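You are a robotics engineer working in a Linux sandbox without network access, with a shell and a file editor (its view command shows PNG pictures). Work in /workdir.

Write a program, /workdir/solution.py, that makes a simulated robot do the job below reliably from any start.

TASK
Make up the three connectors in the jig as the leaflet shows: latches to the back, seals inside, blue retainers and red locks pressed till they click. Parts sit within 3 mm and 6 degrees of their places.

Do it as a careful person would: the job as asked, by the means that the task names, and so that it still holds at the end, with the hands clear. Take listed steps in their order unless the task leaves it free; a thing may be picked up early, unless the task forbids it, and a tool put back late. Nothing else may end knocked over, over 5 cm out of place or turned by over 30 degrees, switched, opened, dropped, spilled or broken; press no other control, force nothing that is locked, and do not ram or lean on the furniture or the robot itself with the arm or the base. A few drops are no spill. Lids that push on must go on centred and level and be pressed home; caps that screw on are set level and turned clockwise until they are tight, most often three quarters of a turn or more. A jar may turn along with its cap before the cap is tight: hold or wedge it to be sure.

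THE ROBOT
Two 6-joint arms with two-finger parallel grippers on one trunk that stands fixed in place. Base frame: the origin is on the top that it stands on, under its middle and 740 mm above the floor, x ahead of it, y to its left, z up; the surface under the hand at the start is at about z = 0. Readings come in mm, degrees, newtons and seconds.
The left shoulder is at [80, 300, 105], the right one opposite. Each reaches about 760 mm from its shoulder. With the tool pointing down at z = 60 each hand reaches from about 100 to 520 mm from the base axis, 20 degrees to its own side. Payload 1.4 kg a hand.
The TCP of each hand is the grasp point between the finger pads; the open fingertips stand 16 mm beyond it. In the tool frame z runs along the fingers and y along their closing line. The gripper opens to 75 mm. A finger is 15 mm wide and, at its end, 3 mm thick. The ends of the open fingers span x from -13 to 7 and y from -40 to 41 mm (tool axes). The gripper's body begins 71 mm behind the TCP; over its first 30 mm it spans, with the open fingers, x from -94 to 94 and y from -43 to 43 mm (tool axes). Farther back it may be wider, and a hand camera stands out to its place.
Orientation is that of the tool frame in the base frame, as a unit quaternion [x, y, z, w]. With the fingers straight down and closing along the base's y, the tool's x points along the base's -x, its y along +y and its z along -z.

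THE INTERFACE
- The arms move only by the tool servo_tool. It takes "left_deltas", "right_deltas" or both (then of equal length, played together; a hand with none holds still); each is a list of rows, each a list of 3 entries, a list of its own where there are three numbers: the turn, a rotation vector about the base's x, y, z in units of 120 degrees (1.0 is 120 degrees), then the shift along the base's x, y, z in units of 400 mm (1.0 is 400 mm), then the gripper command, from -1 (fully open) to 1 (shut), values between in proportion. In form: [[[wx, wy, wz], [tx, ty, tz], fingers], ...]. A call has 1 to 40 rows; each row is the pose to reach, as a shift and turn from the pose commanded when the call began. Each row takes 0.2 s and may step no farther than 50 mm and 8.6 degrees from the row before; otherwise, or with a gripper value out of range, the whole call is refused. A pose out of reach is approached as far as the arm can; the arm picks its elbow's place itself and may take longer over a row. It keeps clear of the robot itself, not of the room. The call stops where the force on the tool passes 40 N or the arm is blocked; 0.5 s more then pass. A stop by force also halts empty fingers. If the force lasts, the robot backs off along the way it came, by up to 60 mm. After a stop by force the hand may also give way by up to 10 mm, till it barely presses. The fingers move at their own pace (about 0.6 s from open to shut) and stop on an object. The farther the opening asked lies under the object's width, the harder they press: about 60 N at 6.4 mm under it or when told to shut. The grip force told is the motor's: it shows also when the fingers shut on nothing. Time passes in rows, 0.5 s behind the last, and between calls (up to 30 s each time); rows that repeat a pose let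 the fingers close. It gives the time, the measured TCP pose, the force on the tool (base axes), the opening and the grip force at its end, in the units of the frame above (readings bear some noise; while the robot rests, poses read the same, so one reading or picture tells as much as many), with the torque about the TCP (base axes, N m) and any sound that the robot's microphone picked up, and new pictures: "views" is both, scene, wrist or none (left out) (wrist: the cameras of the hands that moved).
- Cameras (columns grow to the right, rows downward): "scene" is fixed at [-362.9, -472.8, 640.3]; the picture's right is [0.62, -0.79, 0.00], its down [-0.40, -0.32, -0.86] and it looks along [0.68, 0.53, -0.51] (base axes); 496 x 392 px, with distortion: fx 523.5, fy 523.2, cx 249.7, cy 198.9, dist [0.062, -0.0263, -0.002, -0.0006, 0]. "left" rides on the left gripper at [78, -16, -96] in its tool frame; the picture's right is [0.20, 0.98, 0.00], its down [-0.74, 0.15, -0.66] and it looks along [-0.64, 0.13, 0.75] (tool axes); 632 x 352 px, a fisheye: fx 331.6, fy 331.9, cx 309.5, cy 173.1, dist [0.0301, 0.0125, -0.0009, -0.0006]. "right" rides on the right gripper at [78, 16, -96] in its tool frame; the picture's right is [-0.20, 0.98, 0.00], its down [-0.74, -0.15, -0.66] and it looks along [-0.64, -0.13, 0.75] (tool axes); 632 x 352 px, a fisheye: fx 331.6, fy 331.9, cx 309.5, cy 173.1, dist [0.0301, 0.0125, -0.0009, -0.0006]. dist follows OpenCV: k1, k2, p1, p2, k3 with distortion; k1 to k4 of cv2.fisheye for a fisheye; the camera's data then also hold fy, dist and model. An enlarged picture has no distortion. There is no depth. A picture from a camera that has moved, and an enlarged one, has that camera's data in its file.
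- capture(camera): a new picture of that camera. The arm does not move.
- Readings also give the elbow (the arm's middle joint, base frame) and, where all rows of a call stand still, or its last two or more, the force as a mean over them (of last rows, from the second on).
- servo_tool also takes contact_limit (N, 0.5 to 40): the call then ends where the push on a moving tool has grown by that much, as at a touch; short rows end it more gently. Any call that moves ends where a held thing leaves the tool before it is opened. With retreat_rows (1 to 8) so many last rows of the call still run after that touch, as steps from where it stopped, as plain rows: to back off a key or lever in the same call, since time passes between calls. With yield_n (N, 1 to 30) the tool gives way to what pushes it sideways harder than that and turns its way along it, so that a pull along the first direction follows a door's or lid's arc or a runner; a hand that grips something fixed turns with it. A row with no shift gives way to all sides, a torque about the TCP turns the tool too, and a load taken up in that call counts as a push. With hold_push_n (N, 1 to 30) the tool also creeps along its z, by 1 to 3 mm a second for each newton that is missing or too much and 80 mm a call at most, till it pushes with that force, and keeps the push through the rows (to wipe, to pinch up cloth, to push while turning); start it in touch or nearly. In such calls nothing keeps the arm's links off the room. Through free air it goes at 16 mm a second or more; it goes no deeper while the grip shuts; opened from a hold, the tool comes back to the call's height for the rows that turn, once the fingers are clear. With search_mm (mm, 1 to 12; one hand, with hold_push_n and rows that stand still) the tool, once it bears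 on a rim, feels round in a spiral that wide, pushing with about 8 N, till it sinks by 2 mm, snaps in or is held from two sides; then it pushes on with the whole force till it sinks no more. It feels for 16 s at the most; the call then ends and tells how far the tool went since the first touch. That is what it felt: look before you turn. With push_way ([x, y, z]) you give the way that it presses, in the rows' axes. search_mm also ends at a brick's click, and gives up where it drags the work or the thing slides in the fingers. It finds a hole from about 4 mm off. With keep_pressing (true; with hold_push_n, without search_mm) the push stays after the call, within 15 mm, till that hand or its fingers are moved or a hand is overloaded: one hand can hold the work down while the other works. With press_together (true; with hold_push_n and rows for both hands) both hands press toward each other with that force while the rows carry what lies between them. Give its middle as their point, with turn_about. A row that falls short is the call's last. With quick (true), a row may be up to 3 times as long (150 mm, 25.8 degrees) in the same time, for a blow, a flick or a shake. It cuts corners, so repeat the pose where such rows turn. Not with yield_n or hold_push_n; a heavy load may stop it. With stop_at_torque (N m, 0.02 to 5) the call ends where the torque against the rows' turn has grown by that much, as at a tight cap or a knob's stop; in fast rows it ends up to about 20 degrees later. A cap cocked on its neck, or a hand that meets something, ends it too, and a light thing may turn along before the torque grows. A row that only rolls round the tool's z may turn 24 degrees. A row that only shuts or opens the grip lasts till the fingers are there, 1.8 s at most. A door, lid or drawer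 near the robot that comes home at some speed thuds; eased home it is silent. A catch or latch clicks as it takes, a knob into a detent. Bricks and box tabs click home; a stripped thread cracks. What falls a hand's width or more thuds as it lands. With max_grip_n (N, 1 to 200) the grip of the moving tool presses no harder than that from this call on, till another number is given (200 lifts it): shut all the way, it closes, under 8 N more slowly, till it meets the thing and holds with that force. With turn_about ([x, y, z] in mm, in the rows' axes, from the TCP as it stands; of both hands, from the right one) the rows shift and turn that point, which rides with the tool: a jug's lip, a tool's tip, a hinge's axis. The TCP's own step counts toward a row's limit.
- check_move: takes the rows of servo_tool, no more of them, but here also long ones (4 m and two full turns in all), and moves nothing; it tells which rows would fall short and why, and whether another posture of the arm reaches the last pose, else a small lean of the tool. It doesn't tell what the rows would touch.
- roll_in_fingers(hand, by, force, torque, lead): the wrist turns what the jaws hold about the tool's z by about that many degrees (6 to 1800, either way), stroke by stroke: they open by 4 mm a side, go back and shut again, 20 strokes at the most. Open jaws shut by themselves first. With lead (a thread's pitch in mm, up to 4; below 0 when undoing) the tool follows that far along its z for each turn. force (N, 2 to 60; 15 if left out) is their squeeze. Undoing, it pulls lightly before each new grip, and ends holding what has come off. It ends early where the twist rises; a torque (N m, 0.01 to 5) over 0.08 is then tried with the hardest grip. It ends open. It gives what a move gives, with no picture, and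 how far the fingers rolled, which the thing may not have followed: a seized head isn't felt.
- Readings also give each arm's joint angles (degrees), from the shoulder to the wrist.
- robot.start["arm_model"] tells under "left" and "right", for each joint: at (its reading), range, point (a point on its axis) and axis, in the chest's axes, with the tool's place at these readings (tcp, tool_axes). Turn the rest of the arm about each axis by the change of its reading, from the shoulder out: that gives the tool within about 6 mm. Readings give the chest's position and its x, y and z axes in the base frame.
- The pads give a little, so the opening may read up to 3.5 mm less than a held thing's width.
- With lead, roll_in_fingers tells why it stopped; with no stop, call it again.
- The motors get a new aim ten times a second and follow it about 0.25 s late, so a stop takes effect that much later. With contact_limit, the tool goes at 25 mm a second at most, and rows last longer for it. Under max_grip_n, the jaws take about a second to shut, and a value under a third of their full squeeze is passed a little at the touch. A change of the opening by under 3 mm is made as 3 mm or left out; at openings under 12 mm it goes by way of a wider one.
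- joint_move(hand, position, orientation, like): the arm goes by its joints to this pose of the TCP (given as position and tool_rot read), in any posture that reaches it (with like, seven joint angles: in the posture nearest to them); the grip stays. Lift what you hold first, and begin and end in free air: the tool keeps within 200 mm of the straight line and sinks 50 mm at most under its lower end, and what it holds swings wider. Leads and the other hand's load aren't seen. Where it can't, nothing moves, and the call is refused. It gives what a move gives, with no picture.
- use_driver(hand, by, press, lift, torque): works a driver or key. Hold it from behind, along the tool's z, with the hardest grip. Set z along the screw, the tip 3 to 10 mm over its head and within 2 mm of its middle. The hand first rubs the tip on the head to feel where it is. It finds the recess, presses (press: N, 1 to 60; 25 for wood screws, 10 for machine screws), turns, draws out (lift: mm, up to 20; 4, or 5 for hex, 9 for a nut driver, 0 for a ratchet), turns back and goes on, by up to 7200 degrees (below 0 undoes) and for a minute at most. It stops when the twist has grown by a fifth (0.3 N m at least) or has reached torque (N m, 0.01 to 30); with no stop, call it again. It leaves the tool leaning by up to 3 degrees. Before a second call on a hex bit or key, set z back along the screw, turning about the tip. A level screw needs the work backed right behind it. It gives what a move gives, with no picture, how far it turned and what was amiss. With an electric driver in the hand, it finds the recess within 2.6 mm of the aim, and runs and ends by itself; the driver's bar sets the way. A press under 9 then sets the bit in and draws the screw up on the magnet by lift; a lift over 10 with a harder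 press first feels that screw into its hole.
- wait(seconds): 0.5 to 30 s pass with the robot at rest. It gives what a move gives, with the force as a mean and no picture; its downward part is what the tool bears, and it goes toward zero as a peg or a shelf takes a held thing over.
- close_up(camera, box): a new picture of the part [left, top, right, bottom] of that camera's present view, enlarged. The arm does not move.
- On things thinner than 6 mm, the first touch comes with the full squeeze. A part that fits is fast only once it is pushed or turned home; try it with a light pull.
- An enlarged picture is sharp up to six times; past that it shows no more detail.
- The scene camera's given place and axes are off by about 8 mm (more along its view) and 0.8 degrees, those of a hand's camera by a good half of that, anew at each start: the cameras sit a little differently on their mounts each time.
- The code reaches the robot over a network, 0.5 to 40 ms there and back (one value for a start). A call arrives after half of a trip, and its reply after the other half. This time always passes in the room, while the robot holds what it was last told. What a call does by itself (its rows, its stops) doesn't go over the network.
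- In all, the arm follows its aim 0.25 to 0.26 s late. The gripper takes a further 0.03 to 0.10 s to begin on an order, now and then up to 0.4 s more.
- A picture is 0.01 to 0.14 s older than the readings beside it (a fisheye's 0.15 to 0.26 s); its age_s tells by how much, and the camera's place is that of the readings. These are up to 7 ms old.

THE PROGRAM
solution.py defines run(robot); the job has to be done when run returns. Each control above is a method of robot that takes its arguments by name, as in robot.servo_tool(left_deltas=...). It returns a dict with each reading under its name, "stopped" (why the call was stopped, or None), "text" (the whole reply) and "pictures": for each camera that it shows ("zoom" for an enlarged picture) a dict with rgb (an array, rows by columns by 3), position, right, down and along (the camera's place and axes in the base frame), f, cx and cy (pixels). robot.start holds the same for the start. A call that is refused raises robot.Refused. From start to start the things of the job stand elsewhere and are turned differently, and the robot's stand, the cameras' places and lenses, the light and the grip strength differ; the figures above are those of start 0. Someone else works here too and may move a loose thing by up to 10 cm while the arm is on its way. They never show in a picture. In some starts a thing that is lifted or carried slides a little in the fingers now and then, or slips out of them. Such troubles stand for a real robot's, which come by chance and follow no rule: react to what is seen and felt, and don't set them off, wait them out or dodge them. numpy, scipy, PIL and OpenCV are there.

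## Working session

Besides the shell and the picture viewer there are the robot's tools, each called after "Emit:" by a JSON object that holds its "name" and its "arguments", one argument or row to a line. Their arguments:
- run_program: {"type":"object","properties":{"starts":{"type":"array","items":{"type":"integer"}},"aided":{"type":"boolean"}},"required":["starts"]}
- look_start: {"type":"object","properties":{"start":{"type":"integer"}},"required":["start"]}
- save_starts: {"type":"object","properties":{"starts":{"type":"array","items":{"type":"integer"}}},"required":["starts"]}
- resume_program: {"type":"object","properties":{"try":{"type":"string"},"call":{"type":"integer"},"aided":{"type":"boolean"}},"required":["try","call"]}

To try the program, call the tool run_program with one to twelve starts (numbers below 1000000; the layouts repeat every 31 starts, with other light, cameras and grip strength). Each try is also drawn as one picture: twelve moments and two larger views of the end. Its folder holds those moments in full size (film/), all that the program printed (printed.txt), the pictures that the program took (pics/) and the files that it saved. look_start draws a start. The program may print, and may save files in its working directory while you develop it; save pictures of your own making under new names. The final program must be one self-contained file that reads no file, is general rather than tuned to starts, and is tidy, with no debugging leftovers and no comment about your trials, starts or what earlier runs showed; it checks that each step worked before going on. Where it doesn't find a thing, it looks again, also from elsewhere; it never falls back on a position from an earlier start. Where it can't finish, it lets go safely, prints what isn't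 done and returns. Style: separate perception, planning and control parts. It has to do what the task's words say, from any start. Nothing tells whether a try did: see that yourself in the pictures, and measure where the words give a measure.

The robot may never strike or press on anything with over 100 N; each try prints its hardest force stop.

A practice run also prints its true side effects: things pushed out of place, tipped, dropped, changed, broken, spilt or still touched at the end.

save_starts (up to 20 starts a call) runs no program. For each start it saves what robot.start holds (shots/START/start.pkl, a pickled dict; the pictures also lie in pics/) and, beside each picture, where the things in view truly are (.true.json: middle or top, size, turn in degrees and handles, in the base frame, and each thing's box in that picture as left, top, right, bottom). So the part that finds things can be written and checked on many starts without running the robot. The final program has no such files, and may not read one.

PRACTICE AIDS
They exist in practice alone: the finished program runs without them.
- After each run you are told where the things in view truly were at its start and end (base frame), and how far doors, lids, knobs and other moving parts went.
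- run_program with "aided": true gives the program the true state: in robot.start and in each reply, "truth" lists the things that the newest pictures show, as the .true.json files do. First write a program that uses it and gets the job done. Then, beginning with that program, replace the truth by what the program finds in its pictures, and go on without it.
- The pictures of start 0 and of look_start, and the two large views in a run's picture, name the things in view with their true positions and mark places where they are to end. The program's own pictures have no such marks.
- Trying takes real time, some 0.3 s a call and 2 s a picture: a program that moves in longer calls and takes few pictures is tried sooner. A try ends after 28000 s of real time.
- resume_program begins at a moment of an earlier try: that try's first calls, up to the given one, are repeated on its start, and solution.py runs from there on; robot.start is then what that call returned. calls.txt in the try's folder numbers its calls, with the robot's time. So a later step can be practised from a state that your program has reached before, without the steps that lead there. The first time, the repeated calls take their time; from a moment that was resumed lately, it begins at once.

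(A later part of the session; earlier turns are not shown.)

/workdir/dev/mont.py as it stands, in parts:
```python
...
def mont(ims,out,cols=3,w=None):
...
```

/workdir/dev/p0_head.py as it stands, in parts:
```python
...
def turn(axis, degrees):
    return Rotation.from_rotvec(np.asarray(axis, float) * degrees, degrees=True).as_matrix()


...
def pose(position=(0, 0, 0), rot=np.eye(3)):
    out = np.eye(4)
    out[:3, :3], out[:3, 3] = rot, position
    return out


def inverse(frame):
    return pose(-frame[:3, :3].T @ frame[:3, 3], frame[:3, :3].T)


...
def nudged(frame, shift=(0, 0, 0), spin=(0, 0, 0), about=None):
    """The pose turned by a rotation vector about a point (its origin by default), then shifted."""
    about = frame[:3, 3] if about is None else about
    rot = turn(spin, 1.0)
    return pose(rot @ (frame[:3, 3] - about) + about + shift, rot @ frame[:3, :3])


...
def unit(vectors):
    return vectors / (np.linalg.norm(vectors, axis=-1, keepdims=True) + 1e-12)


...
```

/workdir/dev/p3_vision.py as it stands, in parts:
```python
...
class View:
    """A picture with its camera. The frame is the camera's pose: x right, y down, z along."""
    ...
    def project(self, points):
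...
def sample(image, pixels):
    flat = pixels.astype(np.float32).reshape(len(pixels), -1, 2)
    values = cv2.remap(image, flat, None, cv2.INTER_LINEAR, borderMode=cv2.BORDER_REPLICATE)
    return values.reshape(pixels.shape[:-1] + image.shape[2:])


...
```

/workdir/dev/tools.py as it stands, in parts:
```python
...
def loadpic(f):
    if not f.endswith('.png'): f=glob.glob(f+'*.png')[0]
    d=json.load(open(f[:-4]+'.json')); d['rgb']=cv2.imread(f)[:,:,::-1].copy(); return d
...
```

```bash
cd /workdir && cat dev/base0.py dev/base1.py dev/tools.py dev/cal2.py dev/cal3.py dev/an3.py; cat tmp/par.json
```

```text
import numpy as np, pickle, json, time
import cv2
from scipy.spatial.transform import Rotation as Rot
np.set_printoptions(precision=2, suppress=True, linewidth=200)
DOWN = np.diag([-1.0, 1.0, -1.0])
def rz(d): return Rot.from_euler('z', d, degrees=True).as_matrix()
def ry(d): return Rot.from_euler('y', d, degrees=True).as_matrix()
def rx(d): return Rot.from_euler('x', d, degrees=True).as_matrix()
def rv(R): return np.degrees(Rot.from_matrix(R).as_rotvec())
LOG=[]
class Arm:
    def __init__(s, robot, hand):
        s.r=robot; s.h=hand; s.last=robot.start; s.g=-1.0
    @property
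    def p(s): return np.array(s.last[s.h+'_position'],float)
    @property
    def R(s): return Rot.from_quat(s.last[s.h+'_tool_rot']).as_matrix()
    @property
    def q(s): return np.array(s.last[s.h+'_joint angles'])
    def step(s, d=(0,0,0), w=(0,0,0), g=None, hold=1, mm=30, deg=7, **kw):
        d=np.array(d,float); w=np.array(w,float)
        if g is not None: s.g=g
        n=int(max(1,np.ceil(np.linalg.norm(d)/mm),np.ceil(np.linalg.norm(w)/deg)))
        rows=[[list(w*(i+1)/n/120),list(d*(i+1)/n/400),s.g] for i in range(n)]
        rows+= [rows[-1]]*hold
        s.last=s.r.servo_tool(**{s.h+'_deltas':rows},**kw)
        return s.last
    def goto(s,p,R,it=2,**kw):
        for i in range(it):
            s.step(np.array(p)-s.p, rv(R@s.R.T),**kw)
    def show(s,tag=''):
        l=s.last
        print(tag,'p',s.p,'rv',rv(s.R@DOWN.T),'q',s.q,'F',l[s.h+'_ft_force'],'w',l[s.h+'_width'],l['stopped'])
    def cap(s,tag,cam=None):
        r=s.r.capture(camera=cam or s.h); LOG.append((tag,r,dict(s.last))); return r
    def zoom(s,tag,box,cam=None):
        W,H=(496,392) if cam=='scene' else (632,352)
        box=np.clip(box,0,[W,H,W,H])
        r=s.r.close_up(camera=cam or s.h,box=[float(b) for b in box]); LOG.append((tag,r,dict(s.last))); return r
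def dump():
    pickle.dump(LOG,open('log.pkl','wb'))
def project(cam,P):
    P=np.atleast_2d(P)-cam['position']
    X=P@np.array([cam['right'],cam['down'],cam['along']]).T
    x,y=X[:,0]/X[:,2],X[:,1]/X[:,2]
    if cam.get('model')=='fisheye':
        r=np.hypot(X[:,0],X[:,1])+1e-9; t=np.arctan2(r,X[:,2]); k=cam['dist']
        td=t*(1+k[0]*t**2+k[1]*t**4+k[2]*t**6+k[3]*t**8); x,y=X[:,0]/r*td,X[:,1]/r*td
    elif cam.get('model')=='radial':
        k=cam['dist']; r2=x*x+y*y; a=1+k[0]*r2+k[1]*r2**2+k[4]*r2**3
        x,y=x*a+2*k[2]*x*y+k[3]*(r2+2*x*x), y*a+k[2]*(r2+2*y*y)+2*k[3]*x*y
    return np.c_[cam['f']*x+cam['cx'],cam.get('fy',cam['f'])*y+cam['cy']]
CAMP={'left':np.array([78,-16,-96.]),'right':np.array([78,16,-96.])}
CAMA={'left':np.array([-.64,.13,.757]),'right':np.array([-.64,-.13,.757])}
def lookat(a,P,R,dist,tag,half=30):
    P=np.array(P,float)
    p=P-R@(CAMP[a.h]+CAMA[a.h]*dist)
    a.goto(p,R,it=2,g=-1)
    r=a.cap(tag+'_full'); cam=r['pictures'][a.h]
    u=project(cam,P)[0]; h=half/dist*331
    a.zoom(tag,[u[0]-h,u[1]-h,u[0]+h,u[1]+h]); a.show(tag)
class JA(Arm):
    def __init__(s,robot,h):
        super().__init__(robot,h); s.c=Chain(robot.start,h); s.log=[]
    def T(s): return pose(s.p,s.R)
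    def qm(s): return s.c.solve(s.T(),s.q[Chain.JOINTS])
    def jm(s,T):
        s.last=s.r.joint_move(hand=s.h,position=list(T[:3,3]),orientation=list(Rotation.from_matrix(T[:3,:3]).as_quat())); s.cmd=T; s.qc=s.c.solve(T,s.qm())
    def mv(s,q,hold=1,tag='',n=None):
        n=n or int(max(1,np.abs(q-s.qc).max()/4+1))
        if n>35:
            s.mv((q+s.qc)/2,0); return s.mv(q,hold,tag)
        rows=[]
        for i in range(n):
            T=s.c.forward(s.qc+(q-s.qc)*(i+1)/n); d,w=difference(T,s.cmd); rows.append([list(w/120),list(d/400),s.g])
        s.last=s.r.servo_tool(**{s.h+'_deltas':rows+[rows[-1]]*hold}); s.cmd=T; s.qc=q.copy()
        s.log.append((tag,q.copy(),s.qm(),dict(s.last)))
import json,cv2,numpy as np,pickle,sys,glob,time
sys.path.insert(0,'/workdir/dev')
from mont import mont
np.set_printoptions(precision=2, suppress=True, linewidth=200)
def loadpic(f):
    if not f.endswith('.png'): f=glob.glob(f+'*.png')[0]
    d=json.load(open(f[:-4]+'.json')); d['rgb']=cv2.imread(f)[:,:,::-1].copy(); return d
def overlay(view,items,Outline,txt='',up=1):
    im=view.rgb[:,:,::-1].astype(np.uint8).copy()
    if up!=1: im=cv2.resize(im,None,fx=up,fy=up,interpolation=cv2.INTER_CUBIC)
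    for shape,frame in items:
        o=Outline(view,shape,frame,6.0/up)
        for p,r in zip(o.pixels,o.rim):
            cv2.circle(im,tuple(np.round(((p+.5)*up-.5)*8).astype(int)),7,(255,0,255) if r else (0,255,255),-1,cv2.LINE_AA,3)
    cv2.putText(im,txt,(3,15),0,0.5,(0,255,255),1)
    return im
from tools import *
import os
for f in ('p0_head','p1_shape','p3_vision','shapes_cal'): exec(open('/workdir/dev/%s.py'%f).read())
if os.path.exists('tmp/par.json'): PAR.update(json.load(open('tmp/par.json')))
from scipy.optimize import least_squares
def calibrate(items,names,spans=(20,14,10,8,6,4,3,3),build=BUILD):
    # items: (kind,i,view,frame)
    frames=[it[3] for it in items]
    for span in spans:
        sets=[]
        for (kind,i,v,_),fr in zip(items,frames):
            sh=build[kind](i,PAR); o=Outline(v,sh,fr,5.0); sets.append((o,*edge_candidates(v,o,sh.colour,span)))
        for sigma in np.geomspace(span/2,max(span/6,.7),4):
            n=len(names); N=n+6*len(items); H=np.zeros((N,N)); g=np.zeros(N)
            shapes={}
            def S(kind,i,k):
                if (kind,i,k) not in shapes:
                    p=dict(PAR)
                    if k is not None: p[names[k]]+=0.01
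                    shapes[kind,i,k]=build[kind](i,p)
                return shapes[kind,i,k]
            sc=[]
            for j,((kind,i,v,_),fr,(o,off,fit)) in enumerate(zip(items,frames,sets)):
                eye=apply(inverse(fr),v.eye)
                def res(sh,fr): return ((v.project(apply(fr,sh.on_edges(o.index,o.share,eye)[0]))-o.pixels)*o.normal).sum(1)
                sh=S(kind,i,None); r0=res(sh,fr); J=np.zeros((len(r0),N))
                for k in range(n): J[:,k]=(res(S(kind,i,k),fr)-r0)/.01
                for k in range(6):
                    e=np.zeros(6); e[k]=.01; J[:,n+6*j+k]=(res(sh,nudged(fr,e[:3],e[3:]))-r0)/.01
                gaps=off-r0[:,None]; odds=fit*np.exp(-.5*(gaps/sigma)**2); t=odds.sum(1); gap=(odds*gaps).sum(1)/(t+1e-9); w=o.weight*t/(t+.15)/sigma**2
                H+=J.T@(J*w[:,None]); g+=J.T@(w*gap)
                near=(fit*np.exp(-.5*(gaps/1.5)**2)).max(1); sc.append((o.weight*ramp(near,.05,.3)).sum()/o.weight.sum())
            H+=np.diag(np.r_[np.ones(n)*1.0,np.ones(N-n)*0.02])
            d=np.linalg.solve(H,g)
            for k in range(n): PAR[names[k]]=round(PAR[names[k]]+d[k],3)
            frames=[nudged(fr,d[n+6*j:n+6*j+3],d[n+6*j+3:n+6*j+6]) for j,fr in enumerate(frames)]
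    sd=np.sqrt(np.diag(np.linalg.inv(H)))
    print(' '.join('%s=%.2f(%.2f)'%(k,PAR[k],s) for k,s in zip(names,sd))); print(np.array(sc))
    return frames
if __name__=='__main__':
    D=pickle.load(open('tmp/cal1.pkl','rb')); ims=[]
    for kind,pre,fixed in (('housing','h_',('h_W','h_sy')),('seal','s_',('s_W',)),('retainer','r_',('r_W',)),('lock','l_',('l_L',)),('nest','n_',('n_x0','n_x2','n_y'))):
        if len(sys.argv)>1 and kind not in sys.argv[1:]: continue
        items=[(k,i,View(loadpic(f)),fr) for k,i,f,fr in D if k==kind]
        fr=calibrate(items,[k for k in PAR if k.startswith(pre) and k not in fixed])
        for (k,i,v,_),f in zip(items,fr):
            print(k,i,apply(f,BUILD[k](i,PAR).middle),f[:3,1 if kind=='lock' else 2][:2]*57.3); ims.append(overlay(v,[(BUILD[k](i,PAR),f)],Outline))
    json.dump(PAR,open('tmp/par.json','w')); pickle.dump(ims,open('tmp/ims.pkl','wb'))
from tools import *
exec(open('/workdir/dev/cal2.py').read().split("if __name__")[0])
R6='runs/006_start0/pics/'; items=[]; Ms=[]
def nominal(h):
    s=1 if h=='left' else -1; r=unit(np.array([.203*s,.979,0])); a=unit(np.array([-.643,.133*s,.754])); d=np.cross(a,r)
    return pose((78.3,-16.1*s,-96.4),Rotation.from_matrix(np.c_[r,d,a]).as_matrix())
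for h,ns in (('left',('003','006','010','013','014')),('right',('019','022','025','029','030'))):
    for n,w in zip(ns,(75,48.9,23.1,0,0)):
        v=View(loadpic(R6+n),nominal(h)); sh=fingers(w,PAR); c=[sweep(v,sh,pose(unit(-v.eye)*d),6) for d in (-8,-4,0,4,8)]
        c.sort(key=lambda f:-f.score)
        r=max([refine([v],sh,k.frame,(14,8,4,3),(10,.5)) for k in c[:3]],key=lambda f:f.score); print(h,w,r.score,r.frame[:3,3],rotvec(r.frame[:3,:3])); v.cache.clear()
        items.append(('fingers',w,v,r.frame))
L=pickle.load(open('runs/010_start0/log.pkl','rb'))
for tag,r,last in L:
    if tag=='tip':
        v=View(r['pictures']['zoom']); w=last['left_width']; sh=fingers(w,PAR); T=pose(last['left_position'],Rotation.from_quat(last['left_tool_rot']).as_matrix())
        c=[sweep(v,sh,nudged(T,unit(T[:3,3]-v.eye)*d,Z*y),25) for d in (-16,-8,0,8,16) for y in (-8,-4,0,4,8)]; c.sort(key=lambda f:-f.score)
        r=max([refine([v],sh,k.frame,(20,14,8,4,3)) for k in c[:3]],key=lambda f:f.score); print(w,r.score,*difference(r.frame,T)); v.cache.clear()
        items.append(('fingers',w,v,r.frame))
fr=calibrate(items,[k for k in PAR if k.startswith('f_') and k!='f_xs'],(10,8,6,4,3,3))
for it,f in zip(items[:10],fr): print(it[1],f[:3,3],rotvec(f[:3,:3]))
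mont([overlay(items[i][2],[(fingers(items[i][1],PAR),fr[i])],Outline) for i in (0,4,7,10,13,14)],'tmp/a.png',3,1600)
json.dump(PAR,open('tmp/par.json','w'))
# body corner
tag,r,last=L[2]; v=View(r['pictures']['zoom']); T=fr[10]
for name,u,y in (('tipL',(291,523),37.5),('tipR',(330,519),37.5),('top',(254,272),57),('far',(571,277),57),('fartop',(570,225),57),('curve',(480,325),54)):
    d=inverse(T)[:3,:3]@v.rays(631-np.array(u))[0]; e=apply(inverse(T),v.eye); print(name,e+d*((np.sign(e[1])*y-e[1])/d[1]))
from tools import *
for f in ('p0_head','p2_kin'): exec(open('/workdir/dev/%s.py'%f).read())
from scipy.optimize import least_squares
out=pickle.load(open('tmp/an2.pkl','rb'))
for s in (0,14):
    log,st=pickle.load(open('runs/009_start%d/arm.pkl'%s,'rb')); c=Chain(st,'left'); res=out[s]
    Tm=lambda l: pose(l['left_position'],Rotation.from_quat(l['left_tool_rot']).as_matrix())
    rel=[inverse(Tm(r[4]))@r[3] for r in res]; M=pose(np.mean([r[:3,3] for r in rel],0),Rotation.from_matrix([r[:3,:3] for r in rel]).mean().as_matrix())
    D=[(r[0],c.solve(r[3]@inverse(M),np.array(r[4]['left_joint angles'])[c.JOINTS]),inverse(r[3])@r[1],r[5]) for r in res if r[2]>.7]
    def resid(x,D,mode):
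        Mx=nudged(M,x[:3],x[3:6]); Jg=pose((x[6],x[7],12),turn(Z,x[8])); o=[]
        for tag,q,cj,qc in D:
            dq=x[9:15].copy()
            if mode>0:
                L=c.links(q); g=np.zeros(6)
                ax=np.einsum('jab,jb->ja',L[:,:3,:3],c.axes); pt=np.einsum('jab,jb->ja',L[:,:3,:3],c.points)+L[:,:3,3]
                com=[(1,(c.points[1]+c.points[2])/2,1.3),(2,(c.points[2]+c.points[3])/2,1.0),(3,c.points[4],.45),(4,c.points[5],.4),(5,c.points[5]-Z*40,.7)]
                for k,p,m in com:
                    P=apply(L[k],p)
                    for j in range(k+1): g[j]+=np.cross((P-pt[j])/1000,[0,0,-9.8*m])@ax[j]
                dq+=x[15:21]*g
                if mode>1: dq+=x[21:27]*np.tanh(g/.05)
            E=inverse(c.forward(q+dq)@Mx)@Jg; d,w=difference(cj,E); o.append(np.r_[d,w*3])
        return np.array(o)
    R=[d for d in D if d[0]=='rand']+D[:50:8]
    for mode in (0,1,2):
        x0=np.zeros(27); x0[6:9]=res[0][1][0,3],res[0][1][1,3],heading(res[0][1][:3,0])
        f=least_squares(lambda x:np.r_[resid(x,R,mode).ravel(),x[:3]/5,x[3:6]*1,x[9:]/4],x0,loss='soft_l1')
        print(s,mode,'mount',f.x[:6],'jig',f.x[6:9],'off',f.x[9:15],'flex',f.x[15:21],'bl',f.x[21:27]); print('   rms',resid(f.x,R,mode).std(0)/[1,1,1,3,3,3],'raw',resid(x0,R,0).std(0)/[1,1,1,3,3,3])
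    x=f.x;Mx=nudged(M,x[:3],x[3:6]); Jg=pose((x[6],x[7],12),turn(Z,x[8]))
    for j in range(6):
        rows=[d for d in D if d[0]=='j%d'%j]; 
        qt=np.array([c.solve(Jg@inverse(d[2])@inverse(Mx),d[1]) for d in rows]); qm=np.array([d[1] for d in rows])
        print(j,'meas',(qm-qm[0])[:,j],'true-meas',(qt-qm)[:,j],'others sd',(qt-qm).std(0))
{"h_fw": 3.696, "h_fd": 6.023, "h_fh": 11.628, "h_cw": 6.025, "h_cd": 6.033, "h_ch": 0.969, "h_floor": 19.174, "h_lw0": 15.161, "h_lw1": 17.434, "h_lw2": 19.671, "h_ld": 14.03, "h_lz0": 11.767, "h_lz1": 35.164, "h_sw0": 8.759, "h_sw1": 11.051, "h_sw2": 13.094, "h_sd": 3.976, "h_sc": 1.014, "h_sy": 18.0, "h_px0": 6.977, "h_px1": 5.98, "h_px2": 5.653, "h_py": 6.609, "h_dr": 1.791, "h_D": 22.063, "h_H": 35.145, "h_W": 26.0, "s_W": 19.4, "s_D": 15.193, "s_H": 10.188, "s_c0": 1.2, "s_z0": 0.956, "s_c1": 1.024, "s_z1": 1.182, "h_fr": 0.182, "s_px0": 6.4, "s_px1": 5.8, "s_px2": 5.705, "s_py": 6.642, "s_dr": 1.133, "r_W": 26.0, "r_D": 22.005, "r_H": 13.728, "r_cap": 9.065, "r_r": 1.562, "r_pw": 19.165, "r_pd": 15.203, "r_px0": 6.67, "r_px1": 5.971, "r_px2": 5.657, "r_py": 6.572, "r_dr": 1.825, "l_w0": 14.221, "l_w1": 16.649, "l_w2": 18.585, "l_t": 9.158, "l_h": 15.165, "l_L": 28.0, "l_tw0": 8.273, "l_tw1": 10.561, "l_tw2": 12.669, "l_tt": 3.6, "l_r": 1.289, "l_tr": 0.702, "n_ow": 34.66, "n_od": 34.667, "n_iw": 22.788, "n_id": 16.764, "n_h": 12.758, "n_c": 1.067, "n_x0": -70.0, "n_x2": 70.0, "n_y": 0.0, "p_x0": -110.0, "p_x1": 115.0, "p_y0": -45.0, "p_y1": 32.0, "p_h": 12.0, "j_x0": -73.379, "j_x2": 83.505, "j_ow": 33.94, "j_od": 33.918, "j_iw": 23.227, "j_id": 16.633, "j_h": 12.458, "j_c": 0.278, "j_px0": -108.0, "j_px1": 122.0, "j_py0": -43.0, "j_py1": 33.0, "j_ph": 12.0, "f_x0": -6.995, "f_slope": 0.606, "f_t0": 3.126, "f_t1": 6.656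, "f_zk": -17.308, "f_t2": 20.15, "f_toe": 0.011, "f_r": -0.617, "f_xs": 0.0, "f_y0": -0.096, "f_cr": 0.214}
```

View /workdir/start0/pics/000_scene.png

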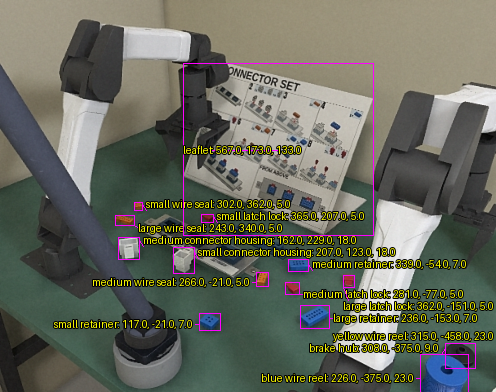

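View /workdir/start0/pics/000_left.png

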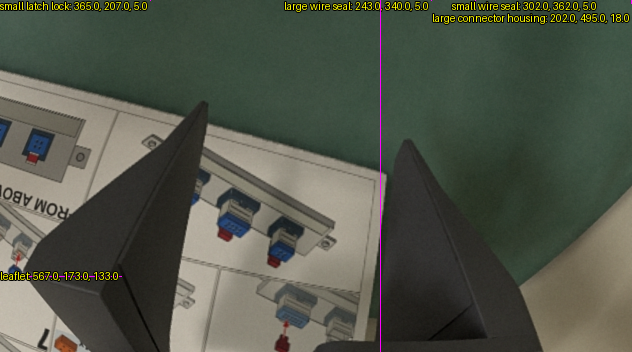

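```bash
cd /workdir && ls runs/00[4567]_start0/pics runs/010_start0/pics | grep -v json | tr '\n' ' '; cat dev/mont.py; cat solution.py | tail -50
```

```text
runs/004_start0/pics: 000_left.png 000_right.png 000_scene.png 003_left.png 004_scene.png 005_zoom.png 006_zoom.png 007_zoom.png 010_zoom.png 011_left.png 015_left.png  runs/005_start0/pics: 000_left.png 000_right.png 000_scene.png 006_left.png 007_zoom.png 010_left.png 011_zoom.png 015_left.png 016_zoom.png 020_left.png 021_zoom.png 029_left.png 030_zoom.png 034_left.png 035_zoom.png 038_left.png 039_zoom.png 045_left.png 046_zoom.png 050_left.png 051_zoom.png 054_left.png 055_zoom.png 059_left.png 060_zoom.png 063_left.png 064_zoom.png  runs/006_start0/pics: 000_left.png 000_right.png 000_scene.png 002_left.png 003_zoom.png 005_left.png 006_zoom.png 009_left.png 010_zoom.png 012_left.png 013_zoom.png 014_zoom.png 018_right.png 019_zoom.png 021_right.png 022_zoom.png 024_right.png 025_zoom.png 028_right.png 029_zoom.png 030_zoom.png 036_left.png 037_zoom.png 041_left.png 042_zoom.png 047_left.png 048_zoom.png 053_left.png 054_zoom.png 061_left.png 062_zoom.png 067_left.png 068_zoom.png 073_left.png 074_zoom.png 078_left.png 079_zoom.png 084_left.png 085_zoom.png 090_left.png 091_zoom.png 096_left.png 097_zoom.png 101_left.png 102_zoom.png 107_left.png 108_zoom.png 113_left.png 114_zoom.png 118_left.png 119_zoom.png 124_left.png 125_zoom.png 129_left.png 130_zoom.png 135_left.png  runs/007_start0/pics: 000_left.png 000_right.png 000_scene.png 004_left.png 005_zoom.png 010_left.png 011_zoom.png 018_right.png 019_zoom.png 024_right.png 025_zoom.png 030_right.png 031_zoom.png 036_right.png 037_zoom.png 042_right.png 043_zoom.png 047_right.png 048_zoom.png 053_right.png 054_zoom.png 059_right.png 060_zoom.png 065_right.png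 066_zoom.png 070_right.png 071_zoom.png 076_right.png 077_zoom.png 082_right.png 083_zoom.png  runs/010_start0/pics: 000_left.png 000_right.png 000_scene.png 004_right.png 005_zoom.png 006_zoom.png 009_right.png 010_zoom.png 011_zoom.png 013_right.png 014_zoom.png 015_zoom.png 018_right.png 019_zoom.png 020_zoom.png 024_right.png 025_zoom.png 026_zoom.png import cv2,sys,numpy as np,glob
def mont(ims,out,cols=3,w=None):
    H=max(i.shape[0] for i in ims); W=max(i.shape[1] for i in ims)
    rows=[]
    for r in range(0,len(ims),cols):
        row=ims[r:r+cols]; H=max(i.shape[0] for i in row)
        m=np.zeros((H,W*cols,3),np.uint8)
        for k,i in enumerate(row): m[:i.shape[0],k*W:k*W+i.shape[1]]=i
        rows.append(m)
    m=np.vstack(rows)
    if w and m.shape[1]>w: m=cv2.resize(m,None,fx=w/m.shape[1],fy=w/m.shape[1],interpolation=cv2.INTER_AREA)
    cv2.imwrite(out,m)
if __name__=='__main__':
    ims=[]
    for f in sys.argv[3:]:
        i=cv2.imread(f); cv2.putText(i,f.split('/')[-1][:-4],(3,15),0,0.5,(0,255,255),1); ims.append(i)
    mont(ims,sys.argv[1],int(sys.argv[2]),1900)
        r=s.r.close_up(camera=cam or s.h,box=[float(b) for b in box]); LOG.append((tag,r,dict(s.last))); return r
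def dump():
    pickle.dump(LOG,open('log.pkl','wb'))
def project(cam,P):
    P=np.atleast_2d(P)-cam['position']
    X=P@np.array([cam['right'],cam['down'],cam['along']]).T
    x,y=X[:,0]/X[:,2],X[:,1]/X[:,2]
    if cam.get('model')=='fisheye':
        r=np.hypot(X[:,0],X[:,1])+1e-9; t=np.arctan2(r,X[:,2]); k=cam['dist']
        td=t*(1+k[0]*t**2+k[1]*t**4+k[2]*t**6+k[3]*t**8); x,y=X[:,0]/r*td,X[:,1]/r*td
    elif cam.get('model')=='radial':
        k=cam['dist']; r2=x*x+y*y; a=1+k[0]*r2+k[1]*r2**2+k[4]*r2**3
        x,y=x*a+2*k[2]*x*y+k[3]*(r2+2*x*x), y*a+k[2]*(r2+2*y*y)+2*k[3]*x*y
    return np.c_[cam['f']*x+cam['cx'],cam.get('fy',cam['f'])*y+cam['cy']]
CAMP={'left':np.array([78,-16,-96.]),'right':np.array([78,16,-96.])}
CAMA={'left':np.array([-.64,.13,.757]),'right':np.array([-.64,-.13,.757])}
def lookat(a,P,R,dist,tag,half=30):
    P=np.array(P,float)
    p=P-R@(CAMP[a.h]+CAMA[a.h]*dist)
    a.goto(p,R,it=2,g=-1)
    r=a.cap(tag+'_full'); cam=r['pictures'][a.h]
    u=project(cam,P)[0]; h=half/dist*331
    a.zoom(tag,[u[0]-h,u[1]-h,u[0]+h,u[1]+h]); a.show(tag)
class JA(Arm):
    def __init__(s,robot,h):
        super().__init__(robot,h); s.c=Chain(robot.start,h); s.log=[]
    def T(s): return pose(s.p,s.R)
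    def qm(s): return s.c.solve(s.T(),s.q[Chain.JOINTS])
    def jm(s,T):
        s.last=s.r.joint_move(hand=s.h,position=list(T[:3,3]),orientation=list(Rotation.from_matrix(T[:3,:3]).as_quat())); s.cmd=T; s.qc=s.c.solve(T,s.qm())
    def mv(s,q,hold=1,tag='',n=None):
        n=n or int(max(1,np.abs(q-s.qc).max()/4+1))
        if n>35:
            s.mv((q+s.qc)/2,0); return s.mv(q,hold,tag)
        rows=[]
        for i in range(n):
            T=s.c.forward(s.qc+(q-s.qc)*(i+1)/n); d,w=difference(T,s.cmd); rows.append([list(w/120),list(d/400),s.g])
        s.last=s.r.servo_tool(**{s.h+'_deltas':rows+[rows[-1]]*hold}); s.cmd=T; s.qc=q.copy()
        s.log.append((tag,q.copy(),s.qm(),dict(s.last)))
def run(robot):
    a=JA(robot,'left'); b=JA(robot,'right')
    b.jm(pose([330,-110,135],rz(70)@ry(-49)@DOWN)); b.show('b')
    for yaw in (-20,-110,70):
        a.jm(pose([350,50,120],rz(yaw)@DOWN)); a.show('a')
        for g in ((-1,0.3,1) if yaw==-20 else (0.3,)):
            a.step(g=g,hold=4); b.last=a.last
            cam=b.cap('full')['pictures']['right']
            u=project(cam,a.p+[0,0,5])[0]; b.zoom('tip',[u[0]-45,u[1]-45,u[0]+45,u[1]+45])
            u=project(cam,a.p+[0,0,50]-a.R[:,0]*20)[0]; b.zoom('body',[u[0]-130,u[1]-130,u[0]+130,u[1]+130])
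    dump()
```

```bash
cd /workdir && python dev/mont.py tmp/a.png 4 runs/005_start0/pics/{007,011,016,021,030,035,039,046,051,055,060,064}_zoom.png; python dev/mont.py tmp/b.png 4 runs/006_start0/pics/{002_left,003_zoom,006_zoom,010_zoom,013_zoom,014_zoom}.png runs/010_start0/pics/{005,006,011,015,020,026}_zoom.png
```

```text
(no output)
```

View /workdir/tmp/a.png

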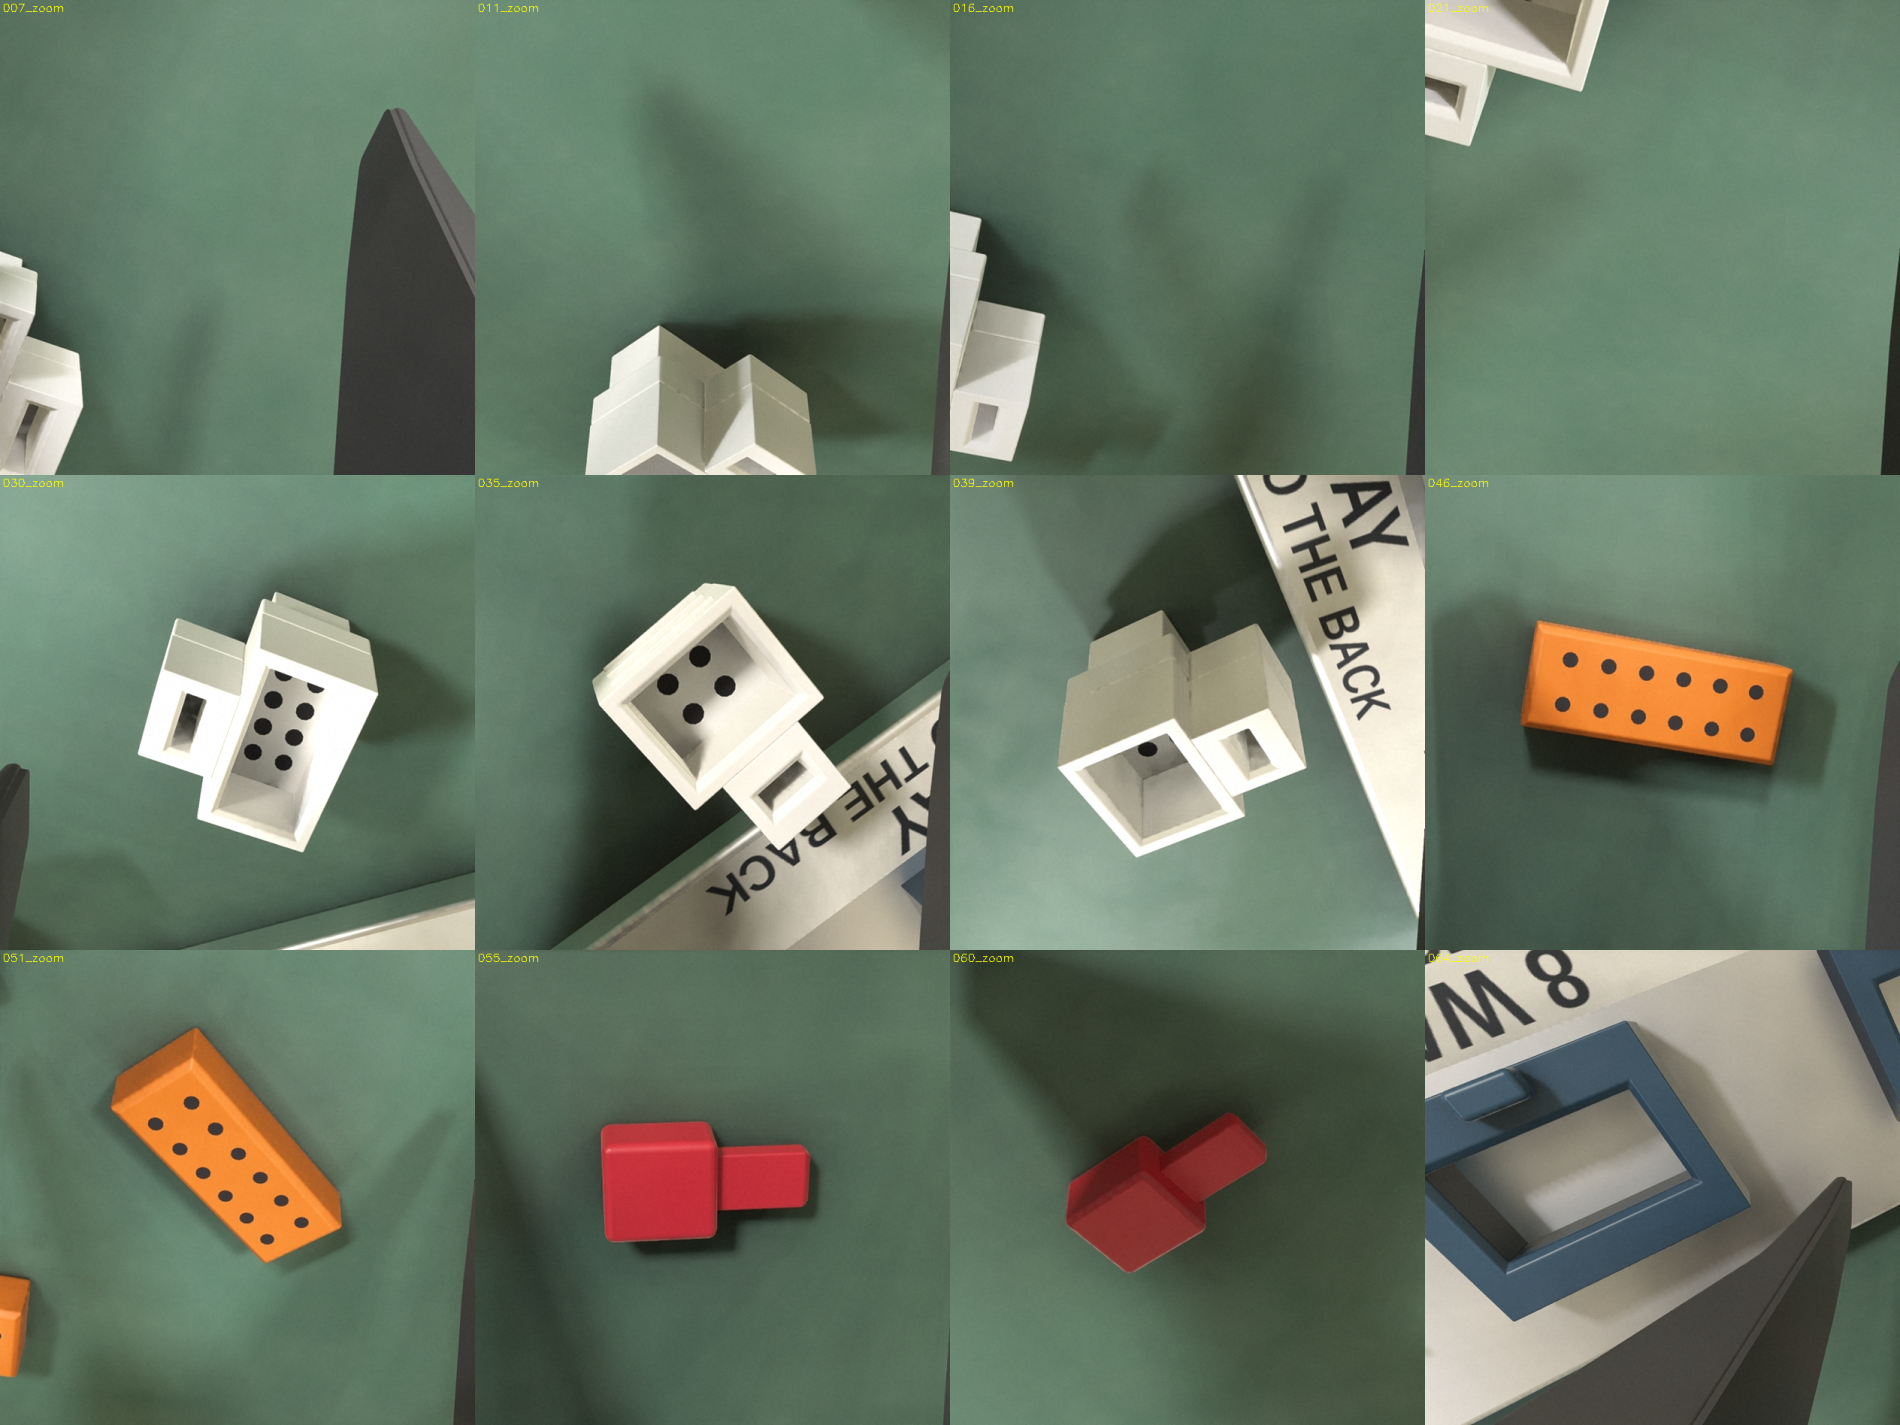

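View /workdir/tmp/b.png

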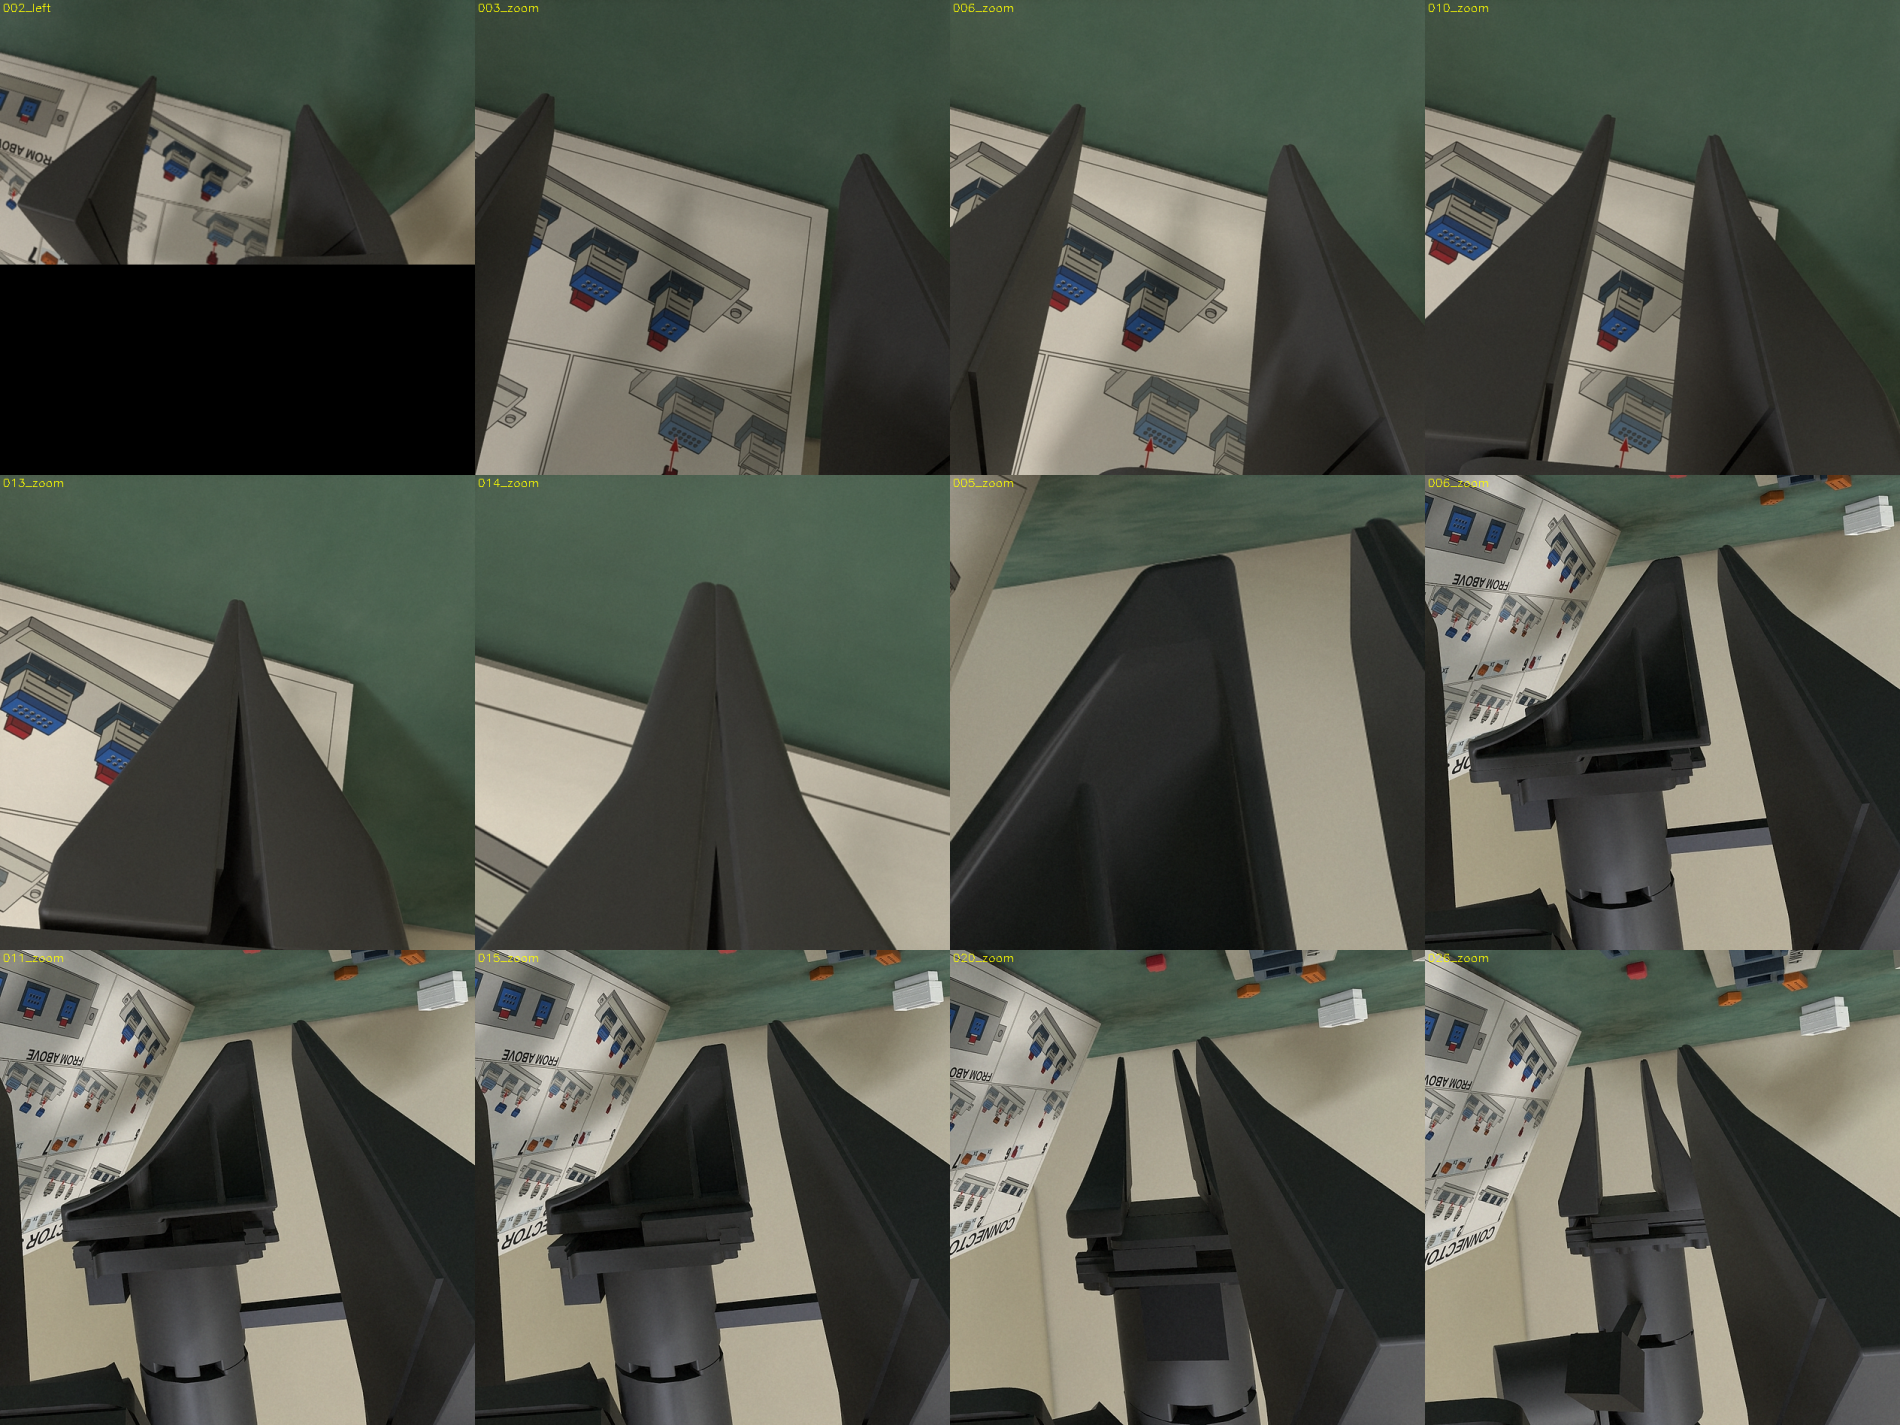

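```bash
cd /workdir && cat > dev/fin1.py <<'E'
from tools import *
for f in ('p0_head','p1_shape','p3_vision'): exec(open('/workdir/dev/%s.py'%f).read())
from scipy.optimize import least_squares
R6='runs/006_start0/pics/'
def nominal(h):
    s=1 if h=='left' else -1; r=unit(np.array([.203*s,.979,0])); a=unit(np.array([-.643,.133*s,.754])); d=np.cross(a,r)
    return pose((78.3,-16.1*s,-96.4),Rotation.from_matrix(np.c_[r,d,a]).as_matrix())
def apex(v,y):
    # rectified patch on the plane x=7
    ys,zs=np.meshgrid(np.arange(-14,14,.05)+y,np.arange(32,0,-.05))
    P=np.stack([np.full(ys.shape,7.),ys,zs],-1); im=sample(v.rgb,v.project(P.reshape(-1,3)).reshape(ys.shape+(2,)))
    g=cv2.GaussianBlur(im[...,1]-im[...,0]+.3*im[...,1],(0,0),2); return im,g,ys,zs
ims=[]
for h,ns in (('left',('003','006','010','013')),('right',('019','022','025','029'))):
    obs=[]
    for n,w in zip(ns,(75,48.9,23.1,0)):
        v=View(loadpic(R6+n),nominal(h))
        for sg in ((-1,1) if w else (0,)):
            im,g,ys,zs=apex(v,sg*(w/2+1.3))
            th=(np.median(g[:20])+np.percentile(g,5))/2
            m=(g<th).astype(np.uint8); k,lab,st,_=cv2.connectedComponentsWithStats(m); m=lab==1+st[1:,4].argmax()
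            r=np.where(m.any(1))[0][0]; c=np.where(m[r+14])[0].mean()
            P=np.array([7,ys[0,0]+c*.05,zs[r,0]]); obs.append((w,sg,P)); print(h,w,sg,P)
            ims.append(im[:,:,::-1].clip(0,255).astype(np.uint8))
    e=nominal(h)[:3,3]
    def res(x):
        o=[]
        for w,sg,P in obs:
            Q=turn(x[3:6],1)@np.array([0,sg*(w/2+x[6]),0])+[7,0,16]+x[:3]; o+=list(np.cross(unit(P-e),Q-e))
        return np.r_[o,x[3:6]*.1]
    f=least_squares(res,np.zeros(7)); print(f.x,np.abs(f.fun).max())
mont(ims,'tmp/a.png',7,1900)
E
python dev/fin1.py
```

```text
left 75 -1 [  7.   -46.27  22.5 ]
left 75 1 [ 7.   43.62 20.7 ]
left 48.9 -1 [  7.   -31.23  22.25]
left 48.9 1 [ 7.   28.93 21.  ]
left 23.1 -1 [  7.   -16.25  21.9 ]
left 23.1 1 [ 7.   14.23 21.4 ]
left 0 0 [ 7.   -0.97 21.55]
[ 9.22 -2.94 -9.64 -0.04 -0.    0.66  1.76] 0.0660091845438499
right 75 -1 [  7.   -36.12  12.45]
right 75 1 [ 7.   52.05 32.  ]
right 48.9 -1 [  7.   -22.95  12.25]
right 48.9 1 [ 7.   30.05 11.6 ]
right 23.1 -1 [ 7.   -9.8  12.05]
right 23.1 1 [ 7.   17.03 11.85]
right 0 0 [ 7.    3.57 11.9 ]
[ 14.75   5.24 -24.56 -10.97   0.   -11.49  -1.13] 3.725773667232694
```

View /workdir/tmp/a.png

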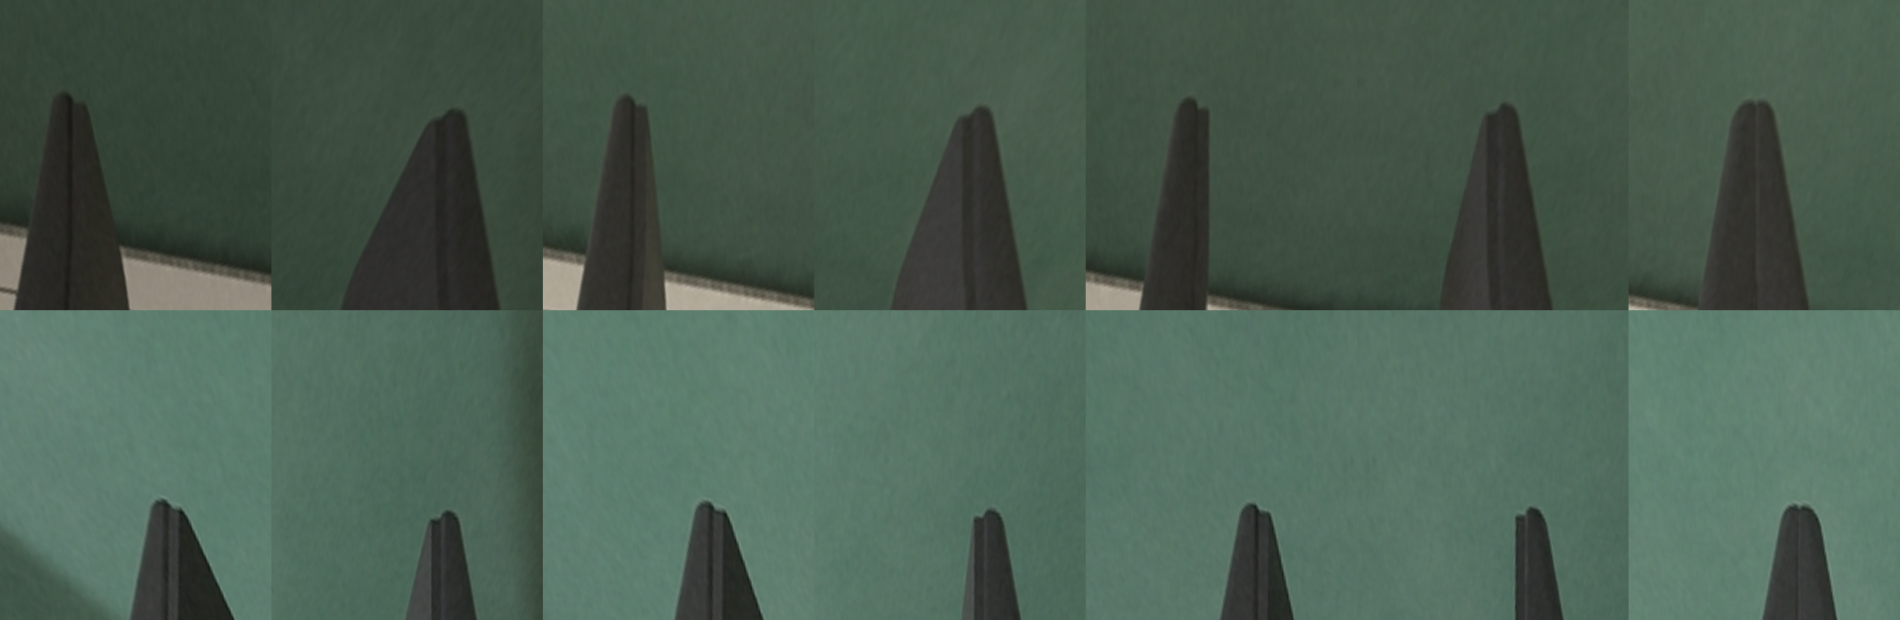

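```bash
cd /workdir && cat > dev/fin2.py <<'E'
from tools import *
exec(open('/workdir/dev/fin1.py').read().split('ims=[]')[0])
B=nudged(pose((7,0,16)),(9.22,-2.94,-9.64),(0,0,.66))@pose((-7,0,-16))
cam=inverse(B)@nominal('left'); print(cam)
ims=[]
for n,w,sg in (('003',75,-1),('003',75,1),('006',48.9,-1),('010',23.1,1),('010',23.1,-1),('013',-2,1)):
    v=View(loadpic(R6+n),cam)
    ys,zs=np.meshgrid(np.arange(-10,22,.1),np.arange(20,-64,-.1))
    P=np.stack([np.full(ys.shape,7.),sg*(ys+w/2),zs],-1); im=(sample(v.rgb,v.project(P.reshape(-1,3)).reshape(ys.shape+(2,)))[:,:,::-1]*1.6).clip(0,255).astype(np.uint8)
    for y in range(-10,22,2):
        for z in range(20,-64,-4): cv2.circle(im,(int((y+10)*10),int((20-z)*10)),1,(0,0,255) if y==0 or z%20==0 else (0,255,255),-1)
    ims.append(im)
mont(ims,'tmp/a.png',6,1920)
ims=[]
for n,w,sg in (('003',75,1),('006',48.9,1),('010',23.1,1)):
    v=View(loadpic(R6+n),cam)
    xs,zs=np.meshgrid(np.arange(-50,12,.1),np.arange(20,-40,-.1))
    P=np.stack([xs,np.full(xs.shape,sg*w/2),zs],-1); im=(sample(v.rgb,v.project(P.reshape(-1,3)).reshape(xs.shape+(2,)))[:,:,::-1]*1.6).clip(0,255).astype(np.uint8)
    for y in range(-50,12,2):
        for z in range(20,-40,-4): cv2.circle(im,(int((y+50)*10),int((20-z)*10)),1,(0,0,255) if y%20==0 or z%20==0 else (0,255,255),-1)
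    ims.append(im)
mont(ims,'tmp/b.png',3,1920)
E
python dev/fin2.py
```

```text
[[  0.21  -0.74  -0.64  68.92]
 [  0.98   0.16   0.14 -13.87]
 [  0.    -0.66   0.75 -86.76]
 [  0.     0.     0.     1.  ]]
```

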